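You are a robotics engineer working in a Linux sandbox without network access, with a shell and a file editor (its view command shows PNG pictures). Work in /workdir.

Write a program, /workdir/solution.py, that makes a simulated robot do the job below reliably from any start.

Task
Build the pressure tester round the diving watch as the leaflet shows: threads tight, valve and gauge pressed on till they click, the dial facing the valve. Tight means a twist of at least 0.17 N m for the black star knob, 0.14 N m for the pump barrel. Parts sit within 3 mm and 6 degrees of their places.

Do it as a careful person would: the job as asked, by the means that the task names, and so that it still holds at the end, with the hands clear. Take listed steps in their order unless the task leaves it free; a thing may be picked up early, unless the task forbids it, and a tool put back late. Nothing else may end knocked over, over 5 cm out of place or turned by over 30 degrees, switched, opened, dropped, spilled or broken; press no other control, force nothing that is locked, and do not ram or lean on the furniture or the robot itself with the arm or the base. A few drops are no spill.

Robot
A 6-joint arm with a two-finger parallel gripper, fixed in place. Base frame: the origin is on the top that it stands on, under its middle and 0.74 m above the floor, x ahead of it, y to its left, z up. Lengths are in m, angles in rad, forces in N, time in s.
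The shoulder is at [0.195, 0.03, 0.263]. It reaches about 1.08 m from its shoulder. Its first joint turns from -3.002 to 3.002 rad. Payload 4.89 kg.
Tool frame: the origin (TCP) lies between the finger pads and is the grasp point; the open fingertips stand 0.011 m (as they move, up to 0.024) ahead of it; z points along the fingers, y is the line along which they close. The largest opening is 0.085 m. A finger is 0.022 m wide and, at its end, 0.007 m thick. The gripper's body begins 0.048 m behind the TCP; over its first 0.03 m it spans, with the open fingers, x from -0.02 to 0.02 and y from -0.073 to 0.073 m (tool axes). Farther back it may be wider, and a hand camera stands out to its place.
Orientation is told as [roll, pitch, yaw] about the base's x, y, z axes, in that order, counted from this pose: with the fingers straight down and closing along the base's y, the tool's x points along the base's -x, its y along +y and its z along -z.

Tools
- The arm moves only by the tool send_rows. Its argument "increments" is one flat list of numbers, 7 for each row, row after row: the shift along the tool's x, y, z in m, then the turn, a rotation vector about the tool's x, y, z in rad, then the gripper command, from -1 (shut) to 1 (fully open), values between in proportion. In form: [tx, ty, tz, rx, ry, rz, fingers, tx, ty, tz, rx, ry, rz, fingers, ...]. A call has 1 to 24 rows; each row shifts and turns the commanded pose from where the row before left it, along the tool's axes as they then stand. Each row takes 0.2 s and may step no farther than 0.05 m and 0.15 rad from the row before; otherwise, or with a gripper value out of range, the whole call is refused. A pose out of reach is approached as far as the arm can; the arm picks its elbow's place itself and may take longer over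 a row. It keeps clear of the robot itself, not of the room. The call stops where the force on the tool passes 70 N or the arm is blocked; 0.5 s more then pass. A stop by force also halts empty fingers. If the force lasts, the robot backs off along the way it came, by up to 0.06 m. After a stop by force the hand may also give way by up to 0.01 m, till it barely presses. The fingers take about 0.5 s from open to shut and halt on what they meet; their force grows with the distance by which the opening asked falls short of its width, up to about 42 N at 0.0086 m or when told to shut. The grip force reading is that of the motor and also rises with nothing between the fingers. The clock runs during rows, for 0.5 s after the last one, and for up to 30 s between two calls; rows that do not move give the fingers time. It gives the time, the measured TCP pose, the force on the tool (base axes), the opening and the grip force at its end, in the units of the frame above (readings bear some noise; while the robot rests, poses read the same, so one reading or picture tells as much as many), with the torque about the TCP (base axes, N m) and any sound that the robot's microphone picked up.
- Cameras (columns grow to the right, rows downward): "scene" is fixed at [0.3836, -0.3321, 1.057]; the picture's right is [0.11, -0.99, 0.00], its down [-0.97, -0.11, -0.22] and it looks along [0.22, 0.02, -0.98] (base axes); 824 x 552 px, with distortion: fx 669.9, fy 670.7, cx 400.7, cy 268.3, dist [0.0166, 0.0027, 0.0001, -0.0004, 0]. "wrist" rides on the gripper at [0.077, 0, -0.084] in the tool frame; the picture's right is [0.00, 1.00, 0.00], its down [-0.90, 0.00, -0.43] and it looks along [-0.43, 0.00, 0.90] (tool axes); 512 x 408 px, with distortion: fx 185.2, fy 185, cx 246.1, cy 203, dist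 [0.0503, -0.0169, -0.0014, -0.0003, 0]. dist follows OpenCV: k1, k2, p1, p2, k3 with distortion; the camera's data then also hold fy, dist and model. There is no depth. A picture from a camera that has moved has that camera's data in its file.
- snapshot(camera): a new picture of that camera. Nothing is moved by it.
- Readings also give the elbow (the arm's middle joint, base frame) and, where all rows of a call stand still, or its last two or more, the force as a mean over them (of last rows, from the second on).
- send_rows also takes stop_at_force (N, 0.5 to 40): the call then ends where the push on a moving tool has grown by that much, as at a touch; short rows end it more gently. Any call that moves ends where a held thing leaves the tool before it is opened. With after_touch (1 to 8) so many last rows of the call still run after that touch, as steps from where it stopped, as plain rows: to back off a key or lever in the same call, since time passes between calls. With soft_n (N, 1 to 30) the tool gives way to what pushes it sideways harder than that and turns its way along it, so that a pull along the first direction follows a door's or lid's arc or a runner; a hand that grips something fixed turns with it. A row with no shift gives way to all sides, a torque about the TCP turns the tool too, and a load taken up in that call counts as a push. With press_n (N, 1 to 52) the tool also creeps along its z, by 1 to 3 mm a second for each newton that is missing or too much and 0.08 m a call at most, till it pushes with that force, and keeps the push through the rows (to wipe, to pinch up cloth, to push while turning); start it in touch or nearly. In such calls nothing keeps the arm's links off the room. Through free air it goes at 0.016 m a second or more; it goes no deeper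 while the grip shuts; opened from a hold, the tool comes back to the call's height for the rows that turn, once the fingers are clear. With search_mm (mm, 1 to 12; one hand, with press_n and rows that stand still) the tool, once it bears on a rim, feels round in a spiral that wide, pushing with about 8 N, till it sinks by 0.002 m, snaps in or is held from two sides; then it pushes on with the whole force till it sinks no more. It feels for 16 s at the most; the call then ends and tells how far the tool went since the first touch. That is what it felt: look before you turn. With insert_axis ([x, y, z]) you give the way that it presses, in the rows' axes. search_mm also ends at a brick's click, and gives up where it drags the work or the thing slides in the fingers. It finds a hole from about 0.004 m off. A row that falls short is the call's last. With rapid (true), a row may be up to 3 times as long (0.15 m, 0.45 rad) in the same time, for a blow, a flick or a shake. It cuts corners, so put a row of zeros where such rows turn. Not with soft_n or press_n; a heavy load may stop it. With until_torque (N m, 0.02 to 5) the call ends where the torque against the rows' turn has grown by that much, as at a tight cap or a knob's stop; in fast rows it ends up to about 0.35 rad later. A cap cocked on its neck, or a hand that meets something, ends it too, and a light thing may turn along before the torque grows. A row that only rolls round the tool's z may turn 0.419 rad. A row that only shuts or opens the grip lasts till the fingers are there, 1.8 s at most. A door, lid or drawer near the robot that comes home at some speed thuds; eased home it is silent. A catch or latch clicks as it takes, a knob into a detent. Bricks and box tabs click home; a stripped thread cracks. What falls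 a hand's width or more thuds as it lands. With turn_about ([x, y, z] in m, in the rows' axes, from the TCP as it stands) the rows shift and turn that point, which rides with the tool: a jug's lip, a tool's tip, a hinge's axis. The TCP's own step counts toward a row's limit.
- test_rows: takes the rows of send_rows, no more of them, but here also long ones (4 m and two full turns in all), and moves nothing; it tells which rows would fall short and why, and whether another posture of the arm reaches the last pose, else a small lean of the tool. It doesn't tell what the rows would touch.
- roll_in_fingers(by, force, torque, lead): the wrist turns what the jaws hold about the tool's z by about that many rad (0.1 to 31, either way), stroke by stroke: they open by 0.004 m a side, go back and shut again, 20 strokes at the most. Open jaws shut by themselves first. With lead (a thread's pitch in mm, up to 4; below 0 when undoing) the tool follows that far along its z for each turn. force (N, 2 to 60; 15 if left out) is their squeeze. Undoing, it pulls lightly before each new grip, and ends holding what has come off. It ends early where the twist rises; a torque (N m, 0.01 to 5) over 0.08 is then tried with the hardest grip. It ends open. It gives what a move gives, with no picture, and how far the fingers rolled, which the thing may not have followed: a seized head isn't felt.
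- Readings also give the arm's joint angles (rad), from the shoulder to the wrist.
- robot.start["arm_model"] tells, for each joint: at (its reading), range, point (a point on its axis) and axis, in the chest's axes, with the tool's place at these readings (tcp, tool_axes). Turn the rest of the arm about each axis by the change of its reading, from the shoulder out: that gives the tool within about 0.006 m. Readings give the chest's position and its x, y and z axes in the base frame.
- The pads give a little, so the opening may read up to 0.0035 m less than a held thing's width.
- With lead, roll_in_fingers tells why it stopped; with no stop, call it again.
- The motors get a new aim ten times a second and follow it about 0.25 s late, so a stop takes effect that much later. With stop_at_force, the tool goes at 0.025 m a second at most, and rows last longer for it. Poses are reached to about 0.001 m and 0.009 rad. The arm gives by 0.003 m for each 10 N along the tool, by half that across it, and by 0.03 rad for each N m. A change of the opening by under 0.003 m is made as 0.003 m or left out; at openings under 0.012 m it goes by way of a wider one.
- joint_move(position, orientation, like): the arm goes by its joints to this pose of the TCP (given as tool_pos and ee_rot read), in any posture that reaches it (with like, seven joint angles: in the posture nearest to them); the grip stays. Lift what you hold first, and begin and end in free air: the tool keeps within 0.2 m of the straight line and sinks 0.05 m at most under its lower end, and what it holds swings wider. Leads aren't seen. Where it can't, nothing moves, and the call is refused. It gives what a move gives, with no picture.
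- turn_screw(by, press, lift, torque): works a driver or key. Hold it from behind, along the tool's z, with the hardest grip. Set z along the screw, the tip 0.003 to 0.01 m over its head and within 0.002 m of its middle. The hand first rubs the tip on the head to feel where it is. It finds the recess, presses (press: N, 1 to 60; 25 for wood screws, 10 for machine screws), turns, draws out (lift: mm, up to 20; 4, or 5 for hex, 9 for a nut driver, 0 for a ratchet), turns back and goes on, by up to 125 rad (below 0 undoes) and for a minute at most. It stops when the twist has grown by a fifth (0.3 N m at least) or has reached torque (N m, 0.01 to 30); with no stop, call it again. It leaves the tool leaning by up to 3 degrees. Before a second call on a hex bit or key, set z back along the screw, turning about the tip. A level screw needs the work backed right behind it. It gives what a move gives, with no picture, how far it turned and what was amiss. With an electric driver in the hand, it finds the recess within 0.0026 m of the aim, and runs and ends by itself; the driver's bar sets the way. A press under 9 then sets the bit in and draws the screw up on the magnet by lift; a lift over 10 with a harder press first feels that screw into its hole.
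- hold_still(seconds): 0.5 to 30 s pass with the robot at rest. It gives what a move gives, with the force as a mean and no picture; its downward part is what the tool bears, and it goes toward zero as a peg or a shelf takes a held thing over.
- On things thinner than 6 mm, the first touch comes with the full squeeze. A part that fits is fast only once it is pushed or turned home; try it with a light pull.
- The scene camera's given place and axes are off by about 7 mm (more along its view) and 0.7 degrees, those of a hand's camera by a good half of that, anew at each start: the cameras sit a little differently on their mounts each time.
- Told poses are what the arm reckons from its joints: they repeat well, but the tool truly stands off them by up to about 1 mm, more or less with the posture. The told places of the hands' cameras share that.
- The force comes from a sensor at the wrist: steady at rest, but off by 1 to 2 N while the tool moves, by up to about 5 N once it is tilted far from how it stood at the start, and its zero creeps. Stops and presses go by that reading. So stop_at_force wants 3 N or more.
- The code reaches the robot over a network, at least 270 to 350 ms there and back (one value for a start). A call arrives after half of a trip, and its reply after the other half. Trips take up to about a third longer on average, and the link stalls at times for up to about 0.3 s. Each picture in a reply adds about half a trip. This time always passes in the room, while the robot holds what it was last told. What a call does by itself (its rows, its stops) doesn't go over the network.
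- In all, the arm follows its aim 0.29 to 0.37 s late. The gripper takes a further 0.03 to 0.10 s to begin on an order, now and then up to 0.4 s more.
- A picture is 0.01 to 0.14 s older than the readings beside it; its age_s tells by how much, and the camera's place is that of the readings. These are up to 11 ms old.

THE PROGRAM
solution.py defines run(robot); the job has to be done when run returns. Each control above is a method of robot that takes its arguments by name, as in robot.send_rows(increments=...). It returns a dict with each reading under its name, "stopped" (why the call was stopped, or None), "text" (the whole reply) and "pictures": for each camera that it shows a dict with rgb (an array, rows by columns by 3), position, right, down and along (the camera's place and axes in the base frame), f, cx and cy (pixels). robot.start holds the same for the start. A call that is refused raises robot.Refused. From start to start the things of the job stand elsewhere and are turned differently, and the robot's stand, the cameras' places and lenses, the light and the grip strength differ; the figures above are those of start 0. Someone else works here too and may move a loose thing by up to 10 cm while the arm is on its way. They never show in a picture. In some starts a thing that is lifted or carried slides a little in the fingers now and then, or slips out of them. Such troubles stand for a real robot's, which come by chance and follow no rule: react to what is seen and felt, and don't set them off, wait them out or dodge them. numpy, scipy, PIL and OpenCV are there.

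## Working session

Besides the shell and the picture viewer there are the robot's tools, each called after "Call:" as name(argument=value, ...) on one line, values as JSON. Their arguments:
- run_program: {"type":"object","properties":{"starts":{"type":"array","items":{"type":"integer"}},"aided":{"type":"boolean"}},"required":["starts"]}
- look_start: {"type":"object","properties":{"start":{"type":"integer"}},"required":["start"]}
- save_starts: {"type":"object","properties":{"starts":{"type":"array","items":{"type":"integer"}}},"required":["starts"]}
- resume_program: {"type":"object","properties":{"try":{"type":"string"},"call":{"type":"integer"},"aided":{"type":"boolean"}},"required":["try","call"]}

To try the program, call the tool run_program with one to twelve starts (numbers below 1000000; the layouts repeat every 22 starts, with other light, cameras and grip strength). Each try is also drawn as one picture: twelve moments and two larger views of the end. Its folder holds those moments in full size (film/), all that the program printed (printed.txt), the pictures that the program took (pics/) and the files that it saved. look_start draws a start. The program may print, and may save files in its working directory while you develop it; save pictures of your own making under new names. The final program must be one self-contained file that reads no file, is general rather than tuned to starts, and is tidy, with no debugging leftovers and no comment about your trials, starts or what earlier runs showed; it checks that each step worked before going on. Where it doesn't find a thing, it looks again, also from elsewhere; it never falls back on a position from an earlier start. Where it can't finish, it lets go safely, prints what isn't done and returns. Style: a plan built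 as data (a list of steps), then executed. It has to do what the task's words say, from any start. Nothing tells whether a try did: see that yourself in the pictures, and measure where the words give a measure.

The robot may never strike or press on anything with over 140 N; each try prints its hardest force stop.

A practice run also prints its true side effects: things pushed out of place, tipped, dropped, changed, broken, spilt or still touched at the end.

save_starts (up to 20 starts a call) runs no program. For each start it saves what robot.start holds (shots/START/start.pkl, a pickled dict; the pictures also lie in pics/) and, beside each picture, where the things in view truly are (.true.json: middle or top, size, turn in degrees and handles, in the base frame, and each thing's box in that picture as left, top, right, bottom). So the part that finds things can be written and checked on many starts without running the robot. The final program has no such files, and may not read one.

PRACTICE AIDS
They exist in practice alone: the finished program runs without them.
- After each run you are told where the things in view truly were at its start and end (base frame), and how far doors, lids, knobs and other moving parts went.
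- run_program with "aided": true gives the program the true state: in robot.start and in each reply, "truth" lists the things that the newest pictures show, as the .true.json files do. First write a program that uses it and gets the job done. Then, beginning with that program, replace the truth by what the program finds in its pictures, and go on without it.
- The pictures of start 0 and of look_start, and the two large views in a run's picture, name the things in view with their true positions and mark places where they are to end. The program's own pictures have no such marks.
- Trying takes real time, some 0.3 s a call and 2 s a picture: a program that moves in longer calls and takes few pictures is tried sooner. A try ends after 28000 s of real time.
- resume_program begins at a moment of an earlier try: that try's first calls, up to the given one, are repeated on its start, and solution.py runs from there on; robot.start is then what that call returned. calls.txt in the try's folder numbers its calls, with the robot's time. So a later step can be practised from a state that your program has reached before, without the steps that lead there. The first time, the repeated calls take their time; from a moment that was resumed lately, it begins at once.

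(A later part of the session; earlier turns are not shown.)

Call:
run_program(starts=[2,10,12,15,16,18,19,20,21,3], aided=true)

```text
start 2: the program ran to its end; ended at 2306 s after 1089 calls; force stops 0; side effects: none; picture: runs/020_start2/film.png
truly, at the start (base frame, m): tester base middle [0.518, -0.301, 0.067], turned -69.0 degrees; black seal ring middle [0.336, -0.03, 0.019], turned -50.0 degrees; watch stand middle [0.684, -0.123, 0.028], turned 83.0 degrees; diving watch middle [0.389, 0.053, 0.017], turned 123.0 degrees; clear cylinder middle [0.644, -0.207, 0.044], turned 96.0 degrees; orange lip seal middle [0.378, -0.139, 0.014], turned 163.0 degrees; chamber lid middle [0.678, -0.417, 0.032], turned -42.0 degrees; pump plunger middle [0.923, -0.264, 0.045], turned -23.0 degrees; black star knob middle [0.597, -0.129, 0.012], turned -86.0 degrees; black star knob middle [0.753, -0.137, 0.008], turned 45.0 degrees; black star knob middle [0.64, -0.061, 0.011], turned 91.0 degrees; pressure gauge middle [0.811, -0.325, 0.018], turned 91.0 degrees; red bleed valve middle [0.998, -0.296, 0.007], turned -118.0 degrees; pump barrel middle [0.858, -0.357, 0.021], turned -17.0 degrees; seal board middle [0.444, -0.011, 0.01], turned -50.0 degrees
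truly, at the end (base frame, m): tester base middle [0.518, -0.3, 0.067], turned -69.0 degrees; black seal ring middle [0.509, -0.271, 0.024], turned 9.0 degrees; watch stand middle [0.509, -0.271, 0.044], turned 60.0 degrees; diving watch middle [0.508, -0.272, 0.067], turned 113.0 degrees; clear cylinder middle [0.509, -0.271, 0.067], turned -168.0 degrees; chamber lid middle [0.52, -0.267, 0.13], turned -69.0 degrees; pump plunger middle [0.544, -0.362, 0.092], turned -61.0 degrees; black star knob middle [0.552, -0.255, 0.129], turned -123.0 degrees; black star knob middle [0.502, -0.316, 0.129], turned -113.0 degrees; black star knob middle [0.473, -0.242, 0.129], turned -159.0 degrees; pressure gauge middle [0.51, -0.271, 0.171], turned -66.0 degrees; red bleed valve middle [0.485, -0.281, 0.136], turned 54.0 degrees; pump barrel middle [0.544, -0.363, 0.071], turned 163.0 degrees; pump board middle [0.784, -0.369, 0.022], turned -51.0 degrees; knob board middle [0.672, -0.148, 0.004], turned -45.0 degrees
press the valve on: the red bleed valve has been moved

start 10: the program ran to its end; ended at 2750 s after 1342 calls; force stops 1, the hardest at 70 N; side effects: none; picture: runs/020_start10/film.png
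truly, at the start (base frame, m): tester base middle [0.237, -0.48, 0.067], turned -90.0 degrees; black seal ring middle [0.21, -0.201, 0.019], turned -90.0 degrees; watch stand middle [0.073, -0.322, 0.02], turned 176.0 degrees; diving watch middle [0.348, -0.321, 0.015], turned -55.0 degrees; clear cylinder middle [0.416, -0.1, 0.04], turned -144.0 degrees; orange lip seal middle [0.262, -0.33, 0.014], turned 128.0 degrees; chamber lid middle [0.219, -0.778, 0.025], turned -134.0 degrees; pump plunger middle [0.378, -0.784, 0.053], turned 5.0 degrees; black star knob middle [0.31, -0.509, 0.012], turned -99.0 degrees; black star knob middle [0.358, -0.408, 0.016], turned 115.0 degrees; black star knob middle [0.13, -0.401, 0.008], turned 165.0 degrees; pressure gauge middle [0.422, -0.579, 0.01], turned 114.0 degrees; red bleed valve middle [0.437, -0.723, 0.015], turned 117.0 degrees; pump barrel middle [0.415, -0.497, 0.017], turned -80.0 degrees; pressure tester leaflet middle [0.581, -0.48, 0.133], turned -90.0 degrees; seal board middle [0.305, -0.256, 0.01], turned -90.0 degrees
truly, at the end (base frame, m): tester base middle [0.235, -0.478, 0.067], turned -91.0 degrees; black seal ring middle [0.238, -0.449, 0.024], turned -76.0 degrees; watch stand middle [0.238, -0.449, 0.044], turned -20.0 degrees; diving watch middle [0.237, -0.449, 0.067], turned 89.0 degrees; clear cylinder middle [0.238, -0.449, 0.067], turned -115.0 degrees; chamber lid middle [0.249, -0.449, 0.13], turned -91.0 degrees; pump plunger middle [0.236, -0.546, 0.092], turned -131.0 degrees; black star knob middle [0.284, -0.449, 0.129], turned -177.0 degrees; black star knob middle [0.214, -0.488, 0.129], turned 30.0 degrees; black star knob middle [0.216, -0.408, 0.129], turned -144.0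 degrees; pressure gauge middle [0.238, -0.449, 0.171], turned -93.0 degrees; red bleed valve middle [0.212, -0.448, 0.136], turned -126.0 degrees; pump barrel middle [0.236, -0.547, 0.071], turned -168.0 degrees; knob board middle [0.356, -0.493, 0.004], turned -88.0 degrees; pump board middle [0.305, -0.704, 0.022], turned -90.0 degrees; pressure tester leaflet middle [0.581, -0.48, 0.133], turned -90.0 degrees
lay the black ring round the boss: the part slipped out of the fingers
set the cylinder on the black ring: the part slipped out of the fingers
run knob 1 down its rod: the black star knob has been moved
run knob 3 down its rod: the part slipped out of the fingers

start 12: the program ran to its end; ended at 2029 s after 999 calls; force stops 0; side effects: none; picture: runs/020_start12/film.png
truly, at the start (base frame, m): tester base middle [0.247, -0.467, 0.067], turned -90.0 degrees; black seal ring middle [0.207, -0.185, 0.019], turned -86.0 degrees; watch stand middle [0.329, -0.253, 0.028], turned -29.0 degrees; diving watch middle [0.362, -0.348, 0.007], turned 5.0 degrees; clear cylinder middle [0.427, -0.179, 0.048], turned -142.0 degrees; orange lip seal middle [0.191, -0.294, 0.014], turned 134.0 degrees; chamber lid middle [0.199, -0.688, 0.025], turned -164.0 degrees; pump plunger middle [0.245, -0.799, 0.053], turned -176.0 degrees; black star knob middle [0.09, -0.503, 0.008], turned -132.0 degrees; black star knob middle [0.36, -0.563, 0.016], turned 2.0 degrees; black star knob middle [0.416, -0.396, 0.008], turned -107.0 degrees; pressure gauge middle [0.456, -0.809, 0.01], turned 132.0 degrees; red bleed valve middle [0.182, -0.803, 0.015], turned -34.0 degrees; pump barrel middle [0.091, -0.683, 0.017], turned 57.0 degrees; pressure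 tester leaflet middle [0.581, -0.48, 0.133], turned -90.0 degrees; seal board middle [0.305, -0.233, 0.01], turned -86.0 degrees
truly, at the end (base frame, m): tester base middle [0.247, -0.466, 0.067], turned -89.0 degrees; black seal ring middle [0.249, -0.436, 0.024], turned -91.0 degrees; watch stand middle [0.249, -0.436, 0.044], turned 17.0 degrees; diving watch middle [0.247, -0.436, 0.067], turned 91.0 degrees; clear cylinder middle [0.249, -0.436, 0.067], turned -65.0 degrees; chamber lid middle [0.26, -0.436, 0.13], turned -89.0 degrees; pump plunger middle [0.25, -0.534, 0.092], turned -98.0 degrees; black star knob middle [0.225, -0.396, 0.129], turned -147.0 degrees; black star knob middle [0.294, -0.435, 0.129], turned -135.0 degrees; black star knob middle [0.226, -0.476, 0.129], turned 64.0 degrees; pressure gauge middle [0.249, -0.436, 0.171], turned -89.0 degrees; red bleed valve middle [0.223, -0.436, 0.137], turned -145.0 degrees; pump barrel middle [0.25, -0.534, 0.071], turned 68.0 degrees; knob board middle [0.37, -0.531, 0.004], turned -86.0 degrees; pump board middle [0.252, -0.736, 0.022], turned -90.0 degrees; pressure tester leaflet middle [0.581, -0.48, 0.133], turned -90.0 degrees

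start 15: the program ran to its end; ended at 2301 s after 1113 calls; force stops 1, the hardest at 71 N; side effects: none; picture: runs/020_start15/film.png
truly, at the start (base frame, m): tester base middle [0.237, -0.48, 0.067], turned -90.0 degrees; black seal ring middle [0.216, -0.205, 0.019], turned -91.0 degrees; watch stand middle [0.078, -0.448, 0.02], turned -61.0 degrees; diving watch middle [0.335, -0.502, 0.011], turned -172.0 degrees; clear cylinder middle [0.35, -0.108, 0.04], turned -20.0 degrees; orange lip seal middle [0.087, -0.289, 0.006], turned 163.0 degrees; chamber lid middle [0.145, -0.651, 0.023], turned 100.0 degrees; pump plunger middle [0.259, -0.662, 0.053], turned 163.0 degrees; black star knob middle [0.349, -0.439, 0.016], turned 88.0 degrees; black star knob middle [0.449, -0.396, 0.008], turned 10.0 degrees; black star knob middle [0.45, -0.483, 0.008], turned -23.0 degrees; pressure gauge middle [0.405, -0.69, 0.018], turned 7.0 degrees; red bleed valve middle [0.482, -0.748, 0.007], turned 69.0 degrees; pump barrel middle [0.346, -0.831, 0.012], turned -107.0 degrees
truly, at the end (base frame, m): tester base middle [0.237, -0.479, 0.067], turned -91.0 degrees; black seal ring middle [0.239, -0.449, 0.024], turned -78.0 degrees; watch stand middle [0.239, -0.45, 0.044], turned 29.0 degrees; diving watch middle [0.238, -0.45, 0.067], turned 89.0 degrees; clear cylinder middle [0.239, -0.45, 0.067], turned 10.0 degrees; chamber lid middle [0.251, -0.45, 0.13], turned -91.0 degrees; pump plunger middle [0.239, -0.548, 0.092], turned 89.0 degrees; black star knob middle [0.285, -0.45, 0.129], turned 92.0 degrees; black star knob middle [0.216, -0.489, 0.129], turned -25.0 degrees; pressure gauge middle [0.24, -0.45, 0.171],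 turned -91.0 degrees; red bleed valve middle [0.214, -0.449, 0.137], turned 10.0 degrees; pump barrel middle [0.238, -0.547, 0.071], turned 74.0 degrees; pump board middle [0.305, -0.704, 0.022], turned -90.0 degrees; knob board middle [0.373, -0.478, 0.004], turned -86.0 degrees; pressure tester leaflet middle [0.581, -0.48, 0.133], turned -90.0 degrees; seal board middle [0.31, -0.26, 0.01], turned -91.0 degrees
set the stand into the boss: the watch stand does not go home
press the valve on: the red bleed valve does not go in

start 16: the program ran to its end; ended at 2144 s after 1014 calls; force stops 0; side effects: none; picture: runs/020_start16/film.png
truly, at the start (base frame, m): tester base middle [0.578, -0.244, 0.067], turned -46.0 degrees; black seal ring middle [0.361, -0.064, 0.019], turned -45.0 degrees; watch stand middle [0.534, -0.074, 0.028], turned 56.0 degrees; diving watch middle [0.398, 0.078, 0.007], turned 3.0 degrees; clear cylinder middle [0.387, -0.291, 0.04], turned 107.0 degrees; orange lip seal middle [0.479, -0.134, 0.014], turned -139.0 degrees; chamber lid middle [0.81, -0.432, 0.025], turned 71.0 degrees; pump plunger middle [0.843, -0.248, 0.053], turned -147.0 degrees; black star knob middle [0.474, -0.342, 0.008], turned -4.0 degrees; black star knob middle [0.759, -0.137, 0.008], turned -23.0 degrees; black star knob middle [0.726, -0.098, 0.008], turned -165.0 degrees; pressure gauge middle [0.813, -0.29, 0.018], turned 148.0 degrees; red bleed valve middle [0.678, -0.485, 0.007], turned -99.0 degrees; pump barrel middle [0.976, -0.294, 0.017], turned -71.0 degrees; seal board middle [0.467, -0.036, 0.01], turned -45.0 degrees; pressure tester leaflet middle [0.821, 0.0, 0.133], turned -45.0 degrees
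truly, at the end (base frame, m): tester base middle [0.576, -0.245, 0.067], turned -46.0 degrees; black seal ring middle [0.557, -0.222, 0.024], turned 43.0 degrees; watch stand middle [0.557, -0.222, 0.044], turned 115.0 degrees; diving watch middle [0.556, -0.223, 0.067], turned 135.0 degrees; clear cylinder middle [0.557, -0.222, 0.067], turned 77.0 degrees; chamber lid middle [0.565, -0.214, 0.13], turned -46.0 degrees; pump plunger middle [0.624, -0.293, 0.092], turned 48.0 degrees; black star knob middle [0.59, -0.19, 0.129], turned -92.0 degrees; black star knob middle [0.568, -0.267, 0.129], turned -169.0 degrees; black star knob middle [0.512, -0.209, 0.129], turned -66.0 degrees; pressure gauge middle [0.557, -0.222, 0.171], turned -46.0 degrees; red bleed valve middle [0.538, -0.24, 0.136], turned -170.0 degrees; pump barrel middle [0.625, -0.292, 0.071], turned -142.0 degrees; pump board middle [0.793, -0.335, 0.022], turned -48.0 degrees; knob board middle [0.672, -0.148, 0.004], turned -45.0 degrees; pressure tester leaflet middle [0.821, 0.0, 0.133], turned -45.0 degrees

start 18: the program ran to its end; ended at 3510 s after 1518 calls; force stops 0; side effects: none; picture: runs/020_start18/film.png
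truly, at the start (base frame, m): tester base middle [0.204, -0.574, 0.067], turned -27.0 degrees; black seal ring middle [0.21, -0.301, 0.019], turned -90.0 degrees; watch stand middle [0.301, -0.297, 0.028], turned -25.0 degrees; diving watch middle [0.301, -0.205, 0.007], turned 56.0 degrees; clear cylinder middle [0.422, -0.309, 0.048], turned -32.0 degrees; orange lip seal middle [0.22, -0.411, 0.014], turned -179.0 degrees; chamber lid middle [0.148, -0.757, 0.023], turned -74.0 degrees; pump plunger middle [0.299, -0.917, 0.045], turned -23.0 degrees; black star knob middle [0.456, -0.678, 0.008], turned 103.0 degrees; black star knob middle [0.443, -0.618, 0.008], turned 72.0 degrees; black star knob middle [0.365, -0.666, 0.016], turned -20.0 degrees; pressure gauge middle [0.327, -0.836, 0.018], turned 54.0 degrees; red bleed valve middle [0.233, -0.883, 0.015], turned 86.0 degrees; pump barrel middle [0.453, -0.496, 0.013], turned 166.0 degrees; pressure tester leaflet middle [0.581, -0.58, 0.133], turned -90.0 degrees; seal board middle [0.305, -0.356, 0.01], turned -90.0 degrees
truly, at the end (base frame, m): tester base middle [0.204, -0.574, 0.067], turned -27.0 degrees; black seal ring middle [0.178, -0.559, 0.025], turned -179.0 degrees; watch stand middle [0.178, -0.559, 0.044], turned -111.0 degrees; diving watch middle [0.177, -0.56, 0.067], turned 155.0 degrees; clear cylinder middle [0.177, -0.559, 0.067], turned -178.0 degrees; orange lip seal middle [0.22, -0.411, 0.014], turned -179.0 degrees; chamber lid middle [0.148, -0.757, 0.023], turned -74.0 degrees; black star knob middle [0.456, -0.678, 0.008], turned 103.0 degrees; black star knob middle [0.443, -0.618, 0.008], turned 72.0 degrees; black star knob middle [0.365, -0.666, 0.016], turned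 -20.0 degrees; pressure gauge middle [0.327, -0.836, 0.018], turned 54.0 degrees; pump barrel middle [0.453, -0.496, 0.013], turned 166.0 degrees; knob board middle [0.37, -0.58, 0.004], turned -90.0 degrees; pump board middle [0.305, -0.804, 0.022], turned -90.0 degrees; seal board middle [0.305, -0.356, 0.01], turned -90.0 degrees
set the cylinder on the black ring: the clear cylinder is not at its seat
set the cylinder on the black ring: the clear cylinder was not found
set the cylinder on the black ring: the clear cylinder was not found
set the cylinder on the black ring: the clear cylinder was not found
set the cylinder on the black ring: the clear cylinder was not found
set the cylinder on the black ring: the clear cylinder was not found
set the cylinder on the black ring: the clear cylinder was not found
set the cylinder on the black ring: the clear cylinder was not found

start 19: the program ran to its end; ended at 2266 s after 1104 calls; force stops 0; side effects: none; picture: runs/020_start19/film.png
truly, at the start (base frame, m): tester base middle [0.591, -0.251, 0.067], turned -46.0 degrees; black seal ring middle [0.336, -0.021, 0.019], turned -47.0 degrees; watch stand middle [0.497, -0.07, 0.028], turned 166.0 degrees; diving watch middle [0.438, 0.023, 0.016], turned 175.0 degrees; clear cylinder middle [0.386, -0.193, 0.04], turned 46.0 degrees; orange lip seal middle [0.427, -0.306, 0.006], turned 62.0 degrees; chamber lid middle [0.776, -0.472, 0.025], turned 38.0 degrees; pump plunger middle [0.637, -0.145, 0.053], turned -52.0 degrees; black star knob middle [0.629, -0.001, 0.008], turned 95.0 degrees; black star knob middle [0.69, -0.065, 0.008], turned -36.0 degrees; black star knob middle [0.472, -0.372, 0.008], turned 70.0 degrees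; pressure gauge middle [0.77, -0.174, 0.01], turned -137.0 degrees; red bleed valve middle [0.532, -0.382, 0.007], turned 28.0 degrees; pump barrel middle [0.846, -0.313, 0.021], turned -96.0 degrees; seal board middle [0.443, 0.004, 0.01], turned -47.0 degrees; knob board middle [0.675, -0.151, 0.004], turned -53.0 degrees
truly, at the end (base frame, m): tester base middle [0.59, -0.251, 0.067], turned -47.0 degrees; black seal ring middle [0.571, -0.228, 0.024], turned 41.0 degrees; watch stand middle [0.57, -0.228, 0.044], turned -91.0 degrees; diving watch middle [0.569, -0.229, 0.067], turned 133.0 degrees; clear cylinder middle [0.571, -0.228, 0.067], turned 121.0 degrees; chamber lid middle [0.579, -0.22, 0.13], turned -47.0 degrees; pump plunger middle [0.637, -0.299, 0.092], turned 38.0 degrees; black star knob middle [0.581, -0.272, 0.129], turned -25.0 degrees; black star knob middle [0.604, -0.196, 0.129], turned 1.0 degrees; pressure gauge middle [0.571, -0.228, 0.171], turned -47.0 degrees; red bleed valve middle [0.552, -0.246, 0.136], turned -82.0 degrees; pump barrel middle [0.638, -0.299, 0.071], turned -101.0 degrees; knob board middle [0.675, -0.151, 0.004], turned -53.0 degrees; pump board middle [0.786, -0.384, 0.022], turned -45.0 degrees; pressure tester leaflet middle [0.813, 0.013, 0.133], turned -45.0 degrees; fourth wheel middle [0.909, -0.502, 0.029], turned -45.0 degrees

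start 20: the program ran to its end; ended at 2524 s after 1207 calls; force stops 0; side effects: none; picture: runs/020_start20/film.png
truly, at the start (base frame, m): tester base middle [0.237, -0.43, 0.067], turned -90.0 degrees; black seal ring middle [0.215, -0.132, 0.019], turned -86.0 degrees; watch stand middle [0.386, -0.23, 0.028], turned 133.0 degrees; diving watch middle [0.434, -0.115, 0.015], turned 25.0 degrees; clear cylinder middle [0.022, -0.298, 0.04], turned -156.0 degrees; orange lip seal middle [0.222, -0.233, 0.014], turned -86.0 degrees; chamber lid middle [0.378, -0.361, 0.025], turned 105.0 degrees; pump plunger middle [0.362, -0.603, 0.053], turned -159.0 degrees; black star knob middle [0.451, -0.514, 0.008], turned -24.0 degrees; black star knob middle [0.106, -0.377, 0.008], turned -179.0 degrees; black star knob middle [0.437, -0.456, 0.008], turned 150.0 degrees; pressure gauge middle [0.091, -0.583, 0.01], turned -139.0 degrees; red bleed valve middle [0.482, -0.692, 0.007], turned -92.0 degrees; pump barrel middle [0.368, -0.658, 0.021], turned -179.0 degrees; knob board middle [0.37, -0.43, 0.004], turned -90.0 degrees; pressure tester leaflet middle [0.581, -0.43, 0.133], turned -90.0 degrees
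truly, at the end (base frame, m): tester base middle [0.236, -0.427, 0.067], turned -91.0 degrees; black seal ring middle [0.239, -0.397, 0.024], turned -14.0 degrees; watch stand middle [0.238, -0.397, 0.044], turned -18.0 degrees; diving watch middle [0.237, -0.397, 0.067], turned 89.0 degrees; clear cylinder middle [0.239, -0.398, 0.067], turned -113.0 degrees; chamber lid middle [0.25, -0.398, 0.13], turned -91.0 degrees; pump plunger middle [0.237, -0.495, 0.092], turned 123.0 degrees; black star knob middle [0.215, -0.437, 0.129], turned -8.0 degrees; black star knob middle [0.285, -0.398, 0.129], turned 119.0 degrees; black star knob middle [0.216, -0.357, 0.129], turned 89.0 degrees; pressure gauge middle [0.239, -0.398, 0.171], turned -91.0 degrees; red bleed valve middle [0.213, -0.397, 0.137], turned 13.0 degrees; pump barrel middle [0.236, -0.495, 0.071], turned 72.0 degrees; knob board middle [0.37, -0.43, 0.004], turned -90.0 degrees; pump board middle [0.305, -0.654, 0.022], turned -90.0 degrees; pressure tester leaflet middle [0.581, -0.43, 0.133], turned -90.0 degrees
lay the black ring round the boss: the part slipped out of the fingers

start 21: the program ran to its end; ended at 2246 s after 1085 calls; force stops 0; side effects: none; picture: runs/020_start21/film.png
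truly, at the start (base frame, m): tester base middle [0.237, -0.48, 0.067], turned -90.0 degrees; black seal ring middle [0.185, -0.143, 0.019], turned -90.0 degrees; watch stand middle [0.312, -0.175, 0.028], turned -105.0 degrees; diving watch middle [0.114, -0.362, 0.007], turned 49.0 degrees; clear cylinder middle [0.203, -0.24, 0.048], turned -4.0 degrees; orange lip seal middle [0.414, -0.158, 0.014], turned 22.0 degrees; chamber lid middle [0.374, -0.791, 0.026], turned 129.0 degrees; pump plunger middle [0.446, -0.469, 0.045], turned -113.0 degrees; black star knob middle [0.43, -0.639, 0.008], turned -35.0 degrees; black star knob middle [0.325, -0.481, 0.008], turned -164.0 degrees; black star knob middle [0.424, -0.372, 0.008], turned 29.0 degrees; pressure gauge middle [0.099, -0.48, 0.01], turned 154.0 degrees; red bleed valve middle [0.312, -0.687, 0.015], turned -166.0 degrees; pump barrel middle [0.392, -0.466, 0.019], turned -130.0 degrees; pressure tester leaflet middle [0.581, -0.48, 0.133], turned -90.0 degrees; knob board middle [0.37, -0.48, 0.004], turned -90.0 degrees
truly, at the end (base frame, m): tester base middle [0.238, -0.479, 0.067], turned -90.0 degrees; black seal ring middle [0.24, -0.449, 0.024], turned 130.0 degrees; watch stand middle [0.24, -0.449, 0.044], turned -60.0 degrees; diving watch middle [0.239, -0.449, 0.067], turned 92.0 degrees; clear cylinder middle [0.24, -0.449, 0.067], turned 56.0 degrees; chamber lid middle [0.252, -0.449, 0.13], turned -90.0 degrees; pump plunger middle [0.241, -0.547, 0.092], turned -47.0 degrees; black star knob middle [0.217, -0.489, 0.129], turned -138.0 degrees; black star knob middle [0.286, -0.449, 0.129], turned -123.0 degrees; black star knob middle [0.217, -0.409, 0.129], turned -147.0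 degrees; pressure gauge middle [0.24, -0.449, 0.171], turned -90.0 degrees; red bleed valve middle [0.215, -0.449, 0.137], turned 57.0 degrees; pump barrel middle [0.24, -0.547, 0.071], turned -138.0 degrees; knob board middle [0.37, -0.48, 0.004], turned -90.0 degrees; pump board middle [0.223, -0.721, 0.022], turned -79.0 degrees; pressure tester leaflet middle [0.581, -0.48, 0.133], turned -90.0 degrees
lay the black ring round the boss: the part slipped out of the fingers
set the stand into the boss: the watch stand does not go home

start 3: the program ran to its end; ended at 2637 s after 1340 calls; force stops 0; side effects: none; picture: runs/020_start3/film.png
truly, at the start (base frame, m): tester base middle [0.244, -0.589, 0.067], turned -89.0 degrees; black seal ring middle [0.21, -0.301, 0.019], turned -90.0 degrees; watch stand middle [0.437, -0.334, 0.028], turned 30.0 degrees; diving watch middle [0.308, -0.229, 0.007], turned -50.0 degrees; clear cylinder middle [0.439, -0.439, 0.046], turned 2.0 degrees; orange lip seal middle [0.246, -0.383, 0.014], turned 75.0 degrees; chamber lid middle [0.116, -0.729, 0.017], turned 89.0 degrees; pump plunger middle [0.373, -0.697, 0.045], turned 84.0 degrees; black star knob middle [0.455, -0.642, 0.008], turned 26.0 degrees; black star knob middle [0.421, -0.573, 0.008], turned 145.0 degrees; black star knob middle [0.413, -0.497, 0.008], turned -137.0 degrees; pressure gauge middle [0.385, -0.645, 0.018], turned -149.0 degrees; red bleed valve middle [0.413, -0.918, 0.007], turned -105.0 degrees; pump barrel middle [0.418, -0.874, 0.02], turned 101.0 degrees
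truly, at the end (base frame, m): tester base middle [0.244, -0.589, 0.067], turned -89.0 degrees; black seal ring middle [0.246, -0.559, 0.025], turned 0.0 degrees; watch stand middle [0.245, -0.559, 0.044], turned -149.0 degrees; diving watch middle [0.245, -0.559, 0.067], turned 91.0 degrees; clear cylinder middle [0.246, -0.558, 0.067], turned -13.0 degrees; orange lip seal middle [0.393, -0.39, 0.014], turned -156.0 degrees; chamber lid middle [0.116, -0.729, 0.017], turned 89.0 degrees; pump plunger middle [0.373, -0.697, 0.045], turned 84.0 degrees; black star knob middle [0.455, -0.642, 0.008], turned 26.0 degrees; black star knob middle [0.421, -0.573, 0.008], turned 145.0 degrees; black star knob middle [0.413, -0.497, 0.008], turned -137.0 degrees; pressure gauge middle [0.385, -0.645, 0.018], turned -149.0 degrees; red bleed valve middle [0.413, -0.918, 0.007], turned -105.0 degrees; pump barrel middle [0.418, -0.874, 0.02], turned 101.0 degrees; seal board middle [0.305, -0.357, 0.01], turned -90.0 degrees; knob board middle [0.37, -0.58, 0.004], turned -90.0 degrees
set the lip seal into the cylinder: the part slipped out of the fingers
set the lip seal into the cylinder: no grip on the orange lip seal was found
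set the lip seal into the cylinder: no grip on the orange lip seal was found
set the lip seal into the cylinder: no grip on the orange lip seal was found
set the lip seal into the cylinder: no grip on the orange lip seal was found
set the lip seal into the cylinder: no grip on the orange lip seal was found
set the lip seal into the cylinder: the part slipped out of the fingers
set the lip seal into the cylinder: no grip on the orange lip seal was found
```

```bash
cd /workdir; cat lq; cat lg; ./lq 020_start18 170 | head -70
```

```text
#!/bin/bash
# very compact log: no moves at all
grep -vE '^[0-9]+ (snap|send)|^> |^stroke|^host seen' runs/$1/log.txt | cut -c1-${2:-200}
#!/bin/bash
# compact log: drops plain moves
grep -vE '^[0-9]+ snap|^> |^[0-9]+ send [0-9]+  t.* o [0-9.]+ [0-9.]+  $' runs/$1/log.txt | cut -c1-${2:-200}
===== 0 find the tester and its parts call 0 t 0.0
SURVEY leaflet 0.65 boards [0.69, 0.73, 0.78, 0.68] mount [-3.9 -2.1  5.2] [-0.3 -0.2 -0.2]  ring:77/1 stand:76/1 watch:59/1 cylinder:66/1 seal:82/1 lid:69/2 knob:73/1 kn
===== 1 lay the black ring round the boss call 44 t 76.2
located ring 0.74 [ 210.3 -299.7   18.7] err [ 0.3  1.3 -0.3] tilt 0.4 true 0
TAKE lean 15 hold 0 at [ 3.1 26.3 25.7] cost 1.09 open 23.4 23.4 tilts [15, 15] to [ 178.  -557.3   36. ] tilt 0
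reached 0.56 [-0.6  0.3 -0. ] [-0.1 -0.   0.1]
in hand [-4.3 -1.9 -1.2] [-3.5 -1.2 -1.4] [0.06 0.62] err [0.6 1.8 1.5] tilt 3.6 true 6
in hand [-4.3 -1.9 -1.2] [-3.5 -1.2 -1.5] [0.7  0.74] err [ 1. -0.  2.] tilt 0.1 true 4
in hand [-4.3 -1.8 -1.2] [-3.6 -1.2 -1.5] [0.62 0.66] err [1.5 0.2 1.7] tilt 0.1 true 4
inserted 12.1 [0.2 0.2 1. ]
  SHIFTED black seal ring 10 tilt 4 -> 0 z 0.025
inspected 0.61 [ 0.6 -0.2] 4.8 err [ 0.7  1.3 -0.7] tilt 4.8 true 0 yaw -152 z 0.025
===== 2 set the stand into the boss call 87 t 196.0
located stand 0.7 [ 301.2 -295.8   27. ] err [ 0.2  1.2 -1. ] tilt 0.8 true 0
TAKE lean 7 hold 0 at [ 2.2  0.  52.1] cost 0.02 open 52.2 52.2 tilts [8, 8] to [ 178.2 -557.4   24.5] tilt 0
reached 0.85 [ 0.   0.1 -0. ] [0.2 0.1 0. ]
in hand [0.2 0.1 0.3] [-0.5 -0.5 -0.1] [0.74 0.79] err [ 0.1  1.4 -0.6] tilt 0.4 true 0
in hand [0.2 0.1 0.3] [-0.6 -0.5 -0.1] [0.75 0.76] err [ 0.9  0.8 -0.3] tilt 0.2 true 0
in hand [0.2 0.1 0.3] [-0.6 -0.5 -0.1] [0.54 0.54] err [ 0.7  0.6 -1.2] tilt 0.2 true 1
inserted 0.8 [-0.2 -0.1  1.4]
inspected 0.66 [ 0.1 -0.4] 0.5 err [ 0.7  1.7 -0.7] tilt 0.5 true 0 yaw -84 z 0.044
===== 3 lay the watch on the stand call 130 t 281.3
located watch 0.67 [ 300.9 -204.1    6.6] err [-0.1  0.9 -0.4] tilt 2.1 true 0
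TAKE lean -7 hold 0 at [ 0.   2.7 26.2] cost 1.45 open 56.0 56.0 tilts [6, 8] to [ 177.7 -557.3   60.3] tilt 0
reached 0.58 [ 0.9 -0.3 -0.7] [ 0.  -0.   0.2]
in hand [-1.2 -0.6  0.4] [-1.1  1.3  2. ] [0.45 0.5 ] err [-0.2  1.3 -1.1] tilt 3.1 true 1
in hand [-1.2 -0.6  0.4] [-1.2  1.3  2. ] [0.53 0.53] err [-0.2  1.  -1. ] tilt 0.3 true 3
in hand [-1.1 -0.6  0.4] [-1.2  1.2  2. ] [0.27 0.27] err [-0.   1.2 -0.8] tilt 0.4 true 3
inserted 0.7 [ 0.8 -0.2  1.4]
inspected 0.36 [ 0.5 -0.8] 4.0 err [ 0.7  0.9 -1.1] tilt 3.0 true 0 yaw -178 z 0.067
===== 4 set the cylinder on the black ring call 173 t 365.0
located cylinder 0.57 [ 422.1 -308.1   48. ] err [ 0.1  0.9 -0. ] tilt 0.1 true 0
TAKE lean 7 hold 0 at [ 0.7  0.  76.5] cost 0.05 open 75.2 75.2 tilts [7, 8] to [ 178.  -557.5   27. ] tilt 0
reached 0.44 [0.3 0.4 0.5] [0.2 0.3 0. ]
in hand [-0.3 -0.1 -0.2] [ 0.  -0.1  0. ] [0.43 0.46] err [-0.2  1.3 -0.3] tilt 0.2 true 0
in hand [-0.2 -0.1 -0.2] [-0.1 -0.  -0. ] [0.44 0.46] err [-0.1  0.9 -0.1] tilt 0.2 true 0
in hand [-0.2 -0.1 -0.2] [-0.  -0.1 -0. ] [0.19 0.24] err [-0.1  1.4 -0.5] tilt 0.4 true 0
inserted -0.5 [-0.2  0.1  1. ]
lowered 12 -0.6
PRINT set the cylinder on the black ring: the clear cylinder is not at its seat
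looked round cylinder -1  [(array([ 177., -559.,   67.]), 0)]
SURVEY leaflet 0.68 boards [0.8, 0.76, 0.78, 0.67] mount [-3.4 -1.4  5.3] [-0.2 -0.4 -0.2]  cylinder:MISSING seal:82/1 lid:67/1 knob:75/1 knob:71/1 knob:70/1 valve:72/1 g
SURVEY leaflet 0.59 boards [0.75, 0.76, 0.78, 0.73] mount [-2.9 -1.6  5.1] [-0.1 -0.5 -0.2]  cylinder:MISSING seal:83/1 lid:69/1 knob:73/1 knob:69/1 knob:66/1 valve:72/1 
SURVEY leaflet 0.59 boards [0.75, 0.74, 0.77, 0.69] mount [-3.9 -1.3  5.2] [-0.2 -0.1 -0.1]  cylinder:MISSING seal:82/1 lid:68/1 knob:77/1 knob:71/1 knob:73/0 valve:72/0 
PRINT set the cylinder on the black ring: the clear cylinder was not found
SURVEY leaflet 0.49 boards [0.77, 0.76, 0.72, 0.67] mount [-4.  -2.4  4.6] [-0.3 -0.2 -0.1]  cylinder:MISSING seal:82/2 lid:66/1 knob:75/1 knob:72/1 knob:71/1 valve:72/1 
SURVEY leaflet 0.61 boards [0.75, 0.76, 0.79, 0.66] mount [-4.2 -1.9  5.3] [-0.2 -0.2 -0.2]  cylinder:MISSING seal:85/1 lid:70/1 knob:79/1 knob:70/1 knob:67/2 valve:72/1 
SURVEY leaflet 0.62 boards [0.76, 0.77, 0.76, 0.64] mount [-4.1 -2.   5.7] [-0.2 -0.2 -0.1]  cylinder:MISSING seal:84/1 lid:69/2 knob:78/2 knob:70/1 knob:66/2 valve:74/1 
SURVEY leaflet 0.61 boards [0.75, 0.75, 0.74, 0.76] mount [-3.3 -1.4  5.2] [-0.1 -0.4 -0.2]  cylinder:MISSING seal:82/1 lid:70/1 knob:72/1 knob:68/1 knob:65/1 valve:71/1 
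PRINT set the cylinder on the black ring: the clear cylinder was not found
SURVEY leaflet 0.61 boards [0.77, 0.77, 0.8, 0.71] mount [-4.2 -1.6  4.9] [-0.2 -0.2 -0.1]  cylinder:MISSING seal:83/1 lid:69/1 knob:77/1 knob:72/1 knob:71/1 valve:75/1 g
SURVEY leaflet 0.51 boards [0.76, 0.74, 0.73, 0.71] mount [-3.7 -1.9  5.7] [-0.3 -0.2 -0.2]  cylinder:MISSING seal:82/1 lid:69/2 knob:80/1 knob:74/1 knob:71/1 valve:72/1 
SURVEY leaflet 0.44 boards [0.79, 0.76, 0.72, 0.67] mount [-3.7 -2.5  4.7] [-0.4 -0.3 -0.2]  cylinder:MISSING seal:83/2 lid:66/1 knob:75/1 knob:72/1 knob:72/1 valve:72/1 
SURVEY leaflet 0.35 boards [0.77, 0.74, 0.73, 0.66] mount [-3.4 -1.8  5.2] [-0.3 -0.3 -0.2]  cylinder:MISSING seal:84/1 lid:66/1 knob:78/1 knob:73/1 knob:73/1 valve:65/1 
PRINT set the cylinder on the black ring: the clear cylinder was not found
SURVEY leaflet 0.61 boards [0.74, 0.74, 0.77, 0.73] mount [-3.8 -1.4  5.2] [-0.1 -0.3 -0.2]  cylinder:MISSING seal:82/1 lid:70/1 knob:77/1 knob:71/1 knob:64/1 valve:67/1 
SURVEY leaflet 0.69 boards [0.8, 0.76, 0.78, 0.67] mount [-3.5 -1.8  5.1] [-0.2 -0.4 -0.2]  cylinder:MISSING seal:83/1 lid:67/1 knob:76/1 knob:73/1 knob:72/1 valve:72/1 g
SURVEY leaflet 0.51 boards [0.78, 0.72, 0.78, 0.69] mount [-3.2 -1.7  5.2] [-0.3 -0.3 -0.2]  cylinder:MISSING seal:82/1 lid:67/1 knob:78/1 knob:74/1 knob:74/1 valve:71/1 
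SURVEY leaflet 0.56 boards [0.76, 0.73, 0.75, 0.72] mount [-4.  -1.8  5.5] [-0.3 -0.2 -0.2]  cylinder:MISSING seal:84/1 lid:68/2 knob:80/1 knob:71/1 knob:71/1 valve:72/1 
PRINT set the cylinder on the black ring: the clear cylinder was not found
SURVEY leaflet 0.66 boards [0.74, 0.75, 0.77, 0.72] mount [-3.6 -1.6  5.1] [-0.1 -0.4 -0.2]  cylinder:MISSING seal:80/1 lid:69/1 knob:72/1 knob:66/1 knob:66/1 valve:69/1 
SURVEY leaflet 0.67 boards [0.77, 0.76, 0.75, 0.7] mount [-4.  -1.7  5. ] [-0.2 -0.3 -0.1]  cylinder:MISSING seal:83/1 lid:65/1 knob:78/1 knob:77/1 knob:74/1 valve:71/1 g
SURVEY leaflet 0.62 boards [0.74, 0.75, 0.77, 0.73] mount [-4.  -1.5  4.9] [-0.1 -0.3 -0.2]  cylinder:MISSING seal:82/1 lid:67/1 knob:76/1 knob:69/0 knob:64/1 valve:70/1 
SURVEY leaflet 0.61 boards [0.77, 0.71, 0.78, 0.7] mount [-2.8 -1.5  5.5] [-0.3 -0.4 -0.1]  cylinder:MISSING seal:82/1 lid:66/1 knob:75/1 knob:74/1 knob:73/1 valve:70/1 g
PRINT set the cylinder on the black ring: the clear cylinder was not found
SURVEY leaflet 0.65 boards [0.78, 0.76, 0.75, 0.7] mount [-4.3 -1.8  4.9] [-0.2 -0.2 -0.1]  cylinder:MISSING seal:81/2 lid:65/1 knob:77/1 knob:76/1 knob:73/1 valve:69/1 g
SURVEY leaflet 0.56 boards [0.75, 0.73, 0.72, 0.72] mount [-3.7 -2.   5.2] [-0.3 -0.2 -0.1]  cylinder:MISSING seal:83/1 lid:69/1 knob:79/1 knob:75/1 knob:72/1 valve:72/1 
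SURVEY leaflet 0.39 boards [0.79, 0.73, 0.73, 0.68] mount [-3.4 -2.1  5.1] [-0.3 -0.3 -0.1]  cylinder:MISSING seal:83/1 lid:68/1 knob:77/1 knob:74/1 knob:73/1 valve:70/1 
SURVEY leaflet 0.63 boards [0.75, 0.76, 0.74, 0.7] mount [-4.2 -2.   5. ] [-0.3 -0.2 -0.1]  cylinder:MISSING seal:85/1 lid:66/1 knob:76/1 knob:75/1 knob:73/1 valve:70/1 g
PRINT set the cylinder on the black ring: the clear cylinder was not found
```

```bash
cd /workdir && ./lq 020_start3 170 | sed -n '/===== 5/,$p' | head -70
```

```text
===== 5 set the lip seal into the cylinder call 249 t 544.2
located seal 0.78 [ 247.2 -383.8   14.2] err [ 1.2 -0.8  0.2] tilt 0.1 true 0
TAKE lean 0 hold 0 at [ 0.  23.2 31.4] cost 2.02 open 29.3 29.3 tilts [0, 0] to [ 246.5 -559.1  101.2] tilt 0
reached 0.78 [ 0.2  0.1 -0.5] [ 0.4  0.1 -0.2]
in hand [-0.1 -1.   0.4] [-1.2  0.6 -0. ] [0.66 0.73] err [ 1.3 -1.  -0.4] tilt 1.1 true 0
PRINT set the lip seal into the cylinder: the part slipped out of the fingers
looked round seal 0.69 err [ 1.8 -1.2  0.8] tilt 163.1 true 164 [(array([ 242., -471.,   22.]), 164)]
located seal 0.7 [ 243.4 -472.3   22.6] err [ 1.4 -1.3  0.6] tilt 163.3 true 164
TAKE lean 150 hold 0 at [  9.   23.2 -12.3] cost 2.05 open 20.3 29.3 tilts [45, 60] to [ 394.4 -396.4   37.9] tilt 90
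reached 0.62 [-0.3  0.1 -0. ] [-0.   0.1 -0.1]
in hand [0.9 1.  0.1] [ 1.9 -2.  -2.2] [0.52 0.64] err [ 0.7 -2.1  0.6] tilt 162.4 true 163
in hand [1.6 3.9 0.4] [ 9.1 -2.9 -5.8] [0.37 0.68] err [ 1.4 -0.5 -0.8] tilt 90.6 true 90
  SHIFTED orange lip seal 7 tilt 89 -> 110 z 0.041
  SHIFTED orange lip seal 59 tilt 110 -> 109 z 0.1
  SHIFTED orange lip seal 30 tilt 109 -> 110 z 0.105
  SHIFTED orange lip seal 96 tilt 110 -> 180 z 0.014
looked round seal 0.78 err [ 1.4 -1.1  0.5] tilt 179.8 true 180 [(array([ 342., -380.,   14.]), 180)]
located seal 0.76 [ 343.4 -380.7   14.2] err [ 1.4 -0.7  0.2] tilt 180.0 true 180
TAKE lean 180 hold 0 at [  0.   23.2 -14. ] cost 1.11 open 29.3 29.3 tilts [0, 0] to [ 394.4 -390.4   20. ] tilt 180
reached 0.77 [0.  0.  1.6] [0.  0.1 0.1]
in hand [-0.9 -0.6  0. ] [ 0.4 -0.1 -0.2] [0.63 0.72] err [ 1.5  0.1 -1. ] tilt 179.7 true 180
in hand [-0.9 -0.6  0. ] [ 0.4 -0.  -0.2] [0.7  0.71] err [ 2.  -0.6 -1.1] tilt 179.7 true 180
located seal 0.76 [ 393.8 -390.8   14.4] err [ 0.8 -0.8  0.4] tilt 179.9 true 180
TAKE lean 180 hold 0 at [  0.   23.2 -14. ] cost 1.08 open 29.3 29.3 tilts [0, 0] to [ 394.4 -390.4   20. ] tilt 180
reached 0.76 [-0.3 -0.3  1.3] [-0.1  0.1  0.2]
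in hand [-0.8 -0.3  0.1] [ 0.8  0.  -0.1] [0.62 0.71] err [ 1.9 -0.4 -1.2] tilt 179.4 true 180
in hand [-0.8 -0.3  0.1] [ 0.8  0.1 -0.1] [0.7 0.7] err [ 1.9 -0.6 -1. ] tilt 179.9 true 180
located seal 0.75 [ 393.6 -391.1   14.6] err [ 1.6 -1.1  0.6] tilt 178.9 true 180
TAKE lean 180 hold 0 at [  0.   23.2 -14. ] cost 1.00 open 29.3 29.3 tilts [1, 0] to [ 394.4 -390.4   20. ] tilt 180
reached 0.76 [ 0.4 -0.3 -0.3] [ 0.   0.  -0.1]
in hand [-0.1  0.  -0. ] [ 0.   0.  -0.1] [0.67 0.69] err [ 0.6 -0.6  0.5] tilt 178.9 true 180
in hand [-0.5 -0.1  2.2] [ 1.2  0.9 -2.3] [0.65 0.7 ] err [ 1.3 -0.5 -0.7] tilt 178.6 true 178
located seal 0.76 [ 394.2 -392.    14.3] err [ 1.2 -1.   0.3] tilt 179.9 true 180
TAKE lean 180 hold 0 at [  0.   23.2 -14. ] cost 1.11 open 29.3 29.3 tilts [0, 0] to [ 394.4 -390.4   20. ] tilt 180
reached 0.75 [0.1 0.7 0.5] [ 0.1  0.4 -0.3]
in hand [-0.9 -0.6  0.3] [-0.6 -0.6 -0.2] [0.65 0.71] err [ 1.1 -1.4 -1.2] tilt 179.4 true 180
in hand [-0.9 -0.7  0.3] [-0.6 -0.6 -0.2] [0.69 0.71] err [ 2.1 -0.2 -0.4] tilt 179.6 true 179
located seal 0.75 [ 393.3 -389.7   14.5] err [ 1.3 -0.7  0.5] tilt 179.7 true 180
PRINT set the lip seal into the cylinder: no grip on the orange lip seal was found
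looked round seal 0.79 err [ 1.  -0.7  0.6] tilt 179.5 true 180 [(array([ 392., -389.,   14.]), 180)]
located seal 0.76 [ 393.2 -389.6   14.5] err [ 1.2 -0.6  0.5] tilt 179.8 true 180
TAKE lean 180 hold 0 at [  0.   23.2 -14. ] cost 1.05 open 29.3 29.3 tilts [0, 0] to [ 394.4 -390.4   20. ] tilt 180
reached 0.76 [ 0.2 -0.  -0.1] [ 0.5  0.1 -0.3]
in hand [-0.1 -0.   0. ] [-0.   0.  -0.1] [0.66 0.69] err [ 0.3 -1.   1. ] tilt 179.7 true 180
in hand [-0.1  0.  -0. ] [-0.   0.  -0.1] [0.66 0.71] err [ 0.4 -0.6  0. ] tilt 179.7 true 180
located seal 0.77 [ 395.1 -390.9   14.4] err [ 1.1 -0.9  0.4] tilt 179.8 true 180
TAKE lean 180 hold 0 at [  0.   23.2 -14. ] cost 1.06 open 29.3 29.3 tilts [0, 0] to [ 394.4 -390.4   20. ] tilt 180
reached 0.75 [-0.2  0.   1.5] [-0.1  0.   0.2]
in hand [-0.9 -0.3  0. ] [ 0.4 -0.1 -0.2] [0.66 0.73] err [ 2.  -1.1 -1.2] tilt 179.9 true 180
in hand [-1.  -0.3  0. ] [ 0.4 -0.  -0.2] [0.71 0.72] err [ 2.4  0.1 -0.6] tilt 179.7 true 180
located seal 0.76 [ 393.5 -390.3   14.5] err [ 1.5 -0.3  0.5] tilt 179.1 true 180
TAKE lean 180 hold 0 at [  0.   23.2 -14. ] cost 1.02 open 29.3 29.3 tilts [1, 0] to [ 394.4 -390.4   20. ] tilt 180
reached 0.75 [ 0.3  0.6 -0.7] [ 0.2  0.1 -0.4]
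in hand [-0.  0.  0.] [-0.1 -0.  -0. ] [0.67 0.69] err [0.9 0.5 1.3] tilt 179.2 true 180
in hand [-0.4 -0.2  2.4] [ 1.   0.5 -2.1] [0.66 0.71] err [ 1.5 -0.9 -1. ] tilt 179.0 true 179
located seal 0.75 [ 394.2 -390.3   14.6] err [ 1.2 -0.3  0.6] tilt 179.0 true 179
TAKE lean 180 hold 0 at [  0.   23.2 -14. ] cost 1.00 open 29.3 29.3 tilts [1, 0] to [ 394.4 -390.4   20. ] tilt 180
reached 0.74 [-0.  -0.4  0.1] [-0.  -0.1 -0.1]
in hand [-0.1  0.   0. ] [-0.   0.  -0.1] [0.68 0.69] err [ 1.  -0.8  1.2] tilt 178.9 true 180
in hand [-0.5 -0.   1.9] [ 1.1  0.8 -1.7] [0.67 0.72] err [ 1.4 -0.3 -0.5] tilt 178.4 true 179
located seal 0.75 [ 393.4 -390.5   14.3] err [ 1.4 -0.5  0.3] tilt 179.7 true 180
TAKE lean 180 hold 0 at [  0.   23.2 -14. ] cost 1.11 open 29.3 29.3 tilts [0, 0] to [ 394.4 -390.4   20. ] tilt 180
reached 0.76 [0.2 0.  1.8] [ 0.1 -0.1 -0.3]
in hand [-0.  -0.2 -0.1] [ 0.1  0.  -0. ] [0.7  0.73] err [ 1.5 -0.6 -1.5] tilt 179.8 true 180
in hand [-0.1 -0.2 -0.1] [ 0.1  0.1 -0.1] [0.67 0.71] err [ 1.7 -0.3 -1.4] tilt 179.8 true 180
located seal 0.76 [ 393.5 -390.9   14.4] err [ 1.5 -0.9  0.4] tilt 179.7 true 180
PRINT set the lip seal into the cylinder: no grip on the orange lip seal was found
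looked round seal 0.79 err [ 1.3 -0.9  0.7] tilt 179.6 true 180 [(array([ 392., -390.,   14.]), 180)]
located seal 0.77 [ 393.4 -391.    14.7] err [ 1.4 -1.   0.7] tilt 178.8 true 180
TAKE lean 180 hold 0 at [  0.   23.2 -14. ] cost 0.98 open 29.3 29.3 tilts [1, 0] to [ 394.4 -390.4   20. ] tilt 180
```

```bash
cd /workdir && for r in runs/020_start*; do echo $r $(grep -E '^=====|^inspected' $r/log.txt | awk '/^=====/{s=$2} /^inspected/{printf "%s:%s ", s, $2}'); done; grep -nE 'snap|=====|PRINT' runs/020_start18/log.txt | sed -n '/===== 4/,/PRINT/p' | tr '\n' ';'
```

```text
runs/020_start10 1:0.47 1:0.44 1:0.4 1:0.7 2:0.65 3:0.47 4:0.21 5:0.8 6:0.67 15:0.76 16:0.72 17:0.76 18:0.67 19:0.75 19:0.71 20:0.55 20:0.68 23:0.51 24:0.86
runs/020_start12 1:0.58 2:0.63 3:0.4 4:0.22 5:0.73 6:0.65 15:0.7 16:0.78 17:0.72 18:0.64 19:0.71 20:0.57 23:0.51 24:0.83
runs/020_start15 1:0.36 1:0.54 2:0.6 3:0.37 4:0.19 5:0.65 6:0.64 15:0.75 16:0.73 17:0.79 18:0.6 19:0.68 19:0.63 20:0.49 23:0.46 24:0.79
runs/020_start16 1:0.36 1:0.56 2:0.63 3:0.38 4:0.16 5:0.67 6:0.65 15:0.73 16:0.73 17:0.77 18:0.6 19:0.65 19:0.61 20:0.56 23:0.46 24:0.79
runs/020_start18 1:0.61 2:0.66 3:0.36
runs/020_start19 1:0.37 1:0.41 1:0.6 2:0.66 3:0.41 4:0.17 5:0.76 6:0.69 15:0.74 16:0.75 17:0.75 18:0.63 19:0.7 19:0.67 20:0.63 23:0.51 24:0.84
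runs/020_start2 1:0.7 2:0.69 3:0.47 4:0.28 5:0.76 6:0.68 15:0.74 16:0.75 17:0.78 18:0.64 19:0.71 19:0.68 20:0.56 23:0.5 24:0.82
runs/020_start20 1:0.65 2:0.65 3:0.45 4:0.2 5:0.77 6:0.68 15:0.8 16:0.78 17:0.78 18:0.68 19:0.7 20:0.6 23:0.49 24:0.84
runs/020_start21 1:0.48 1:0.42 1:0.69 2:0.66 3:0.44 4:0.23 5:0.79 6:0.71 15:0.72 16:0.66 17:0.78 18:0.67 19:0.73 20:0.6 23:0.53 24:0.84
runs/020_start3 1:0.46 1:0.44 1:0.62 2:0.63 3:0.4 4:0.25
234:===== 4 set the cylinder on the black ring call 173 t 365.0;238:175 snap 51;240:177 snap 52;242:179 snap 53;248:183 snap 54;261:193 snap 55;266:196 snap 56;273:199 snap 57;290:209 snap 58;292:211 snap 59;294:213 snap 60;295:PRINT set the cylinder on the black ring: the clear cylinder is not at its seat;
```

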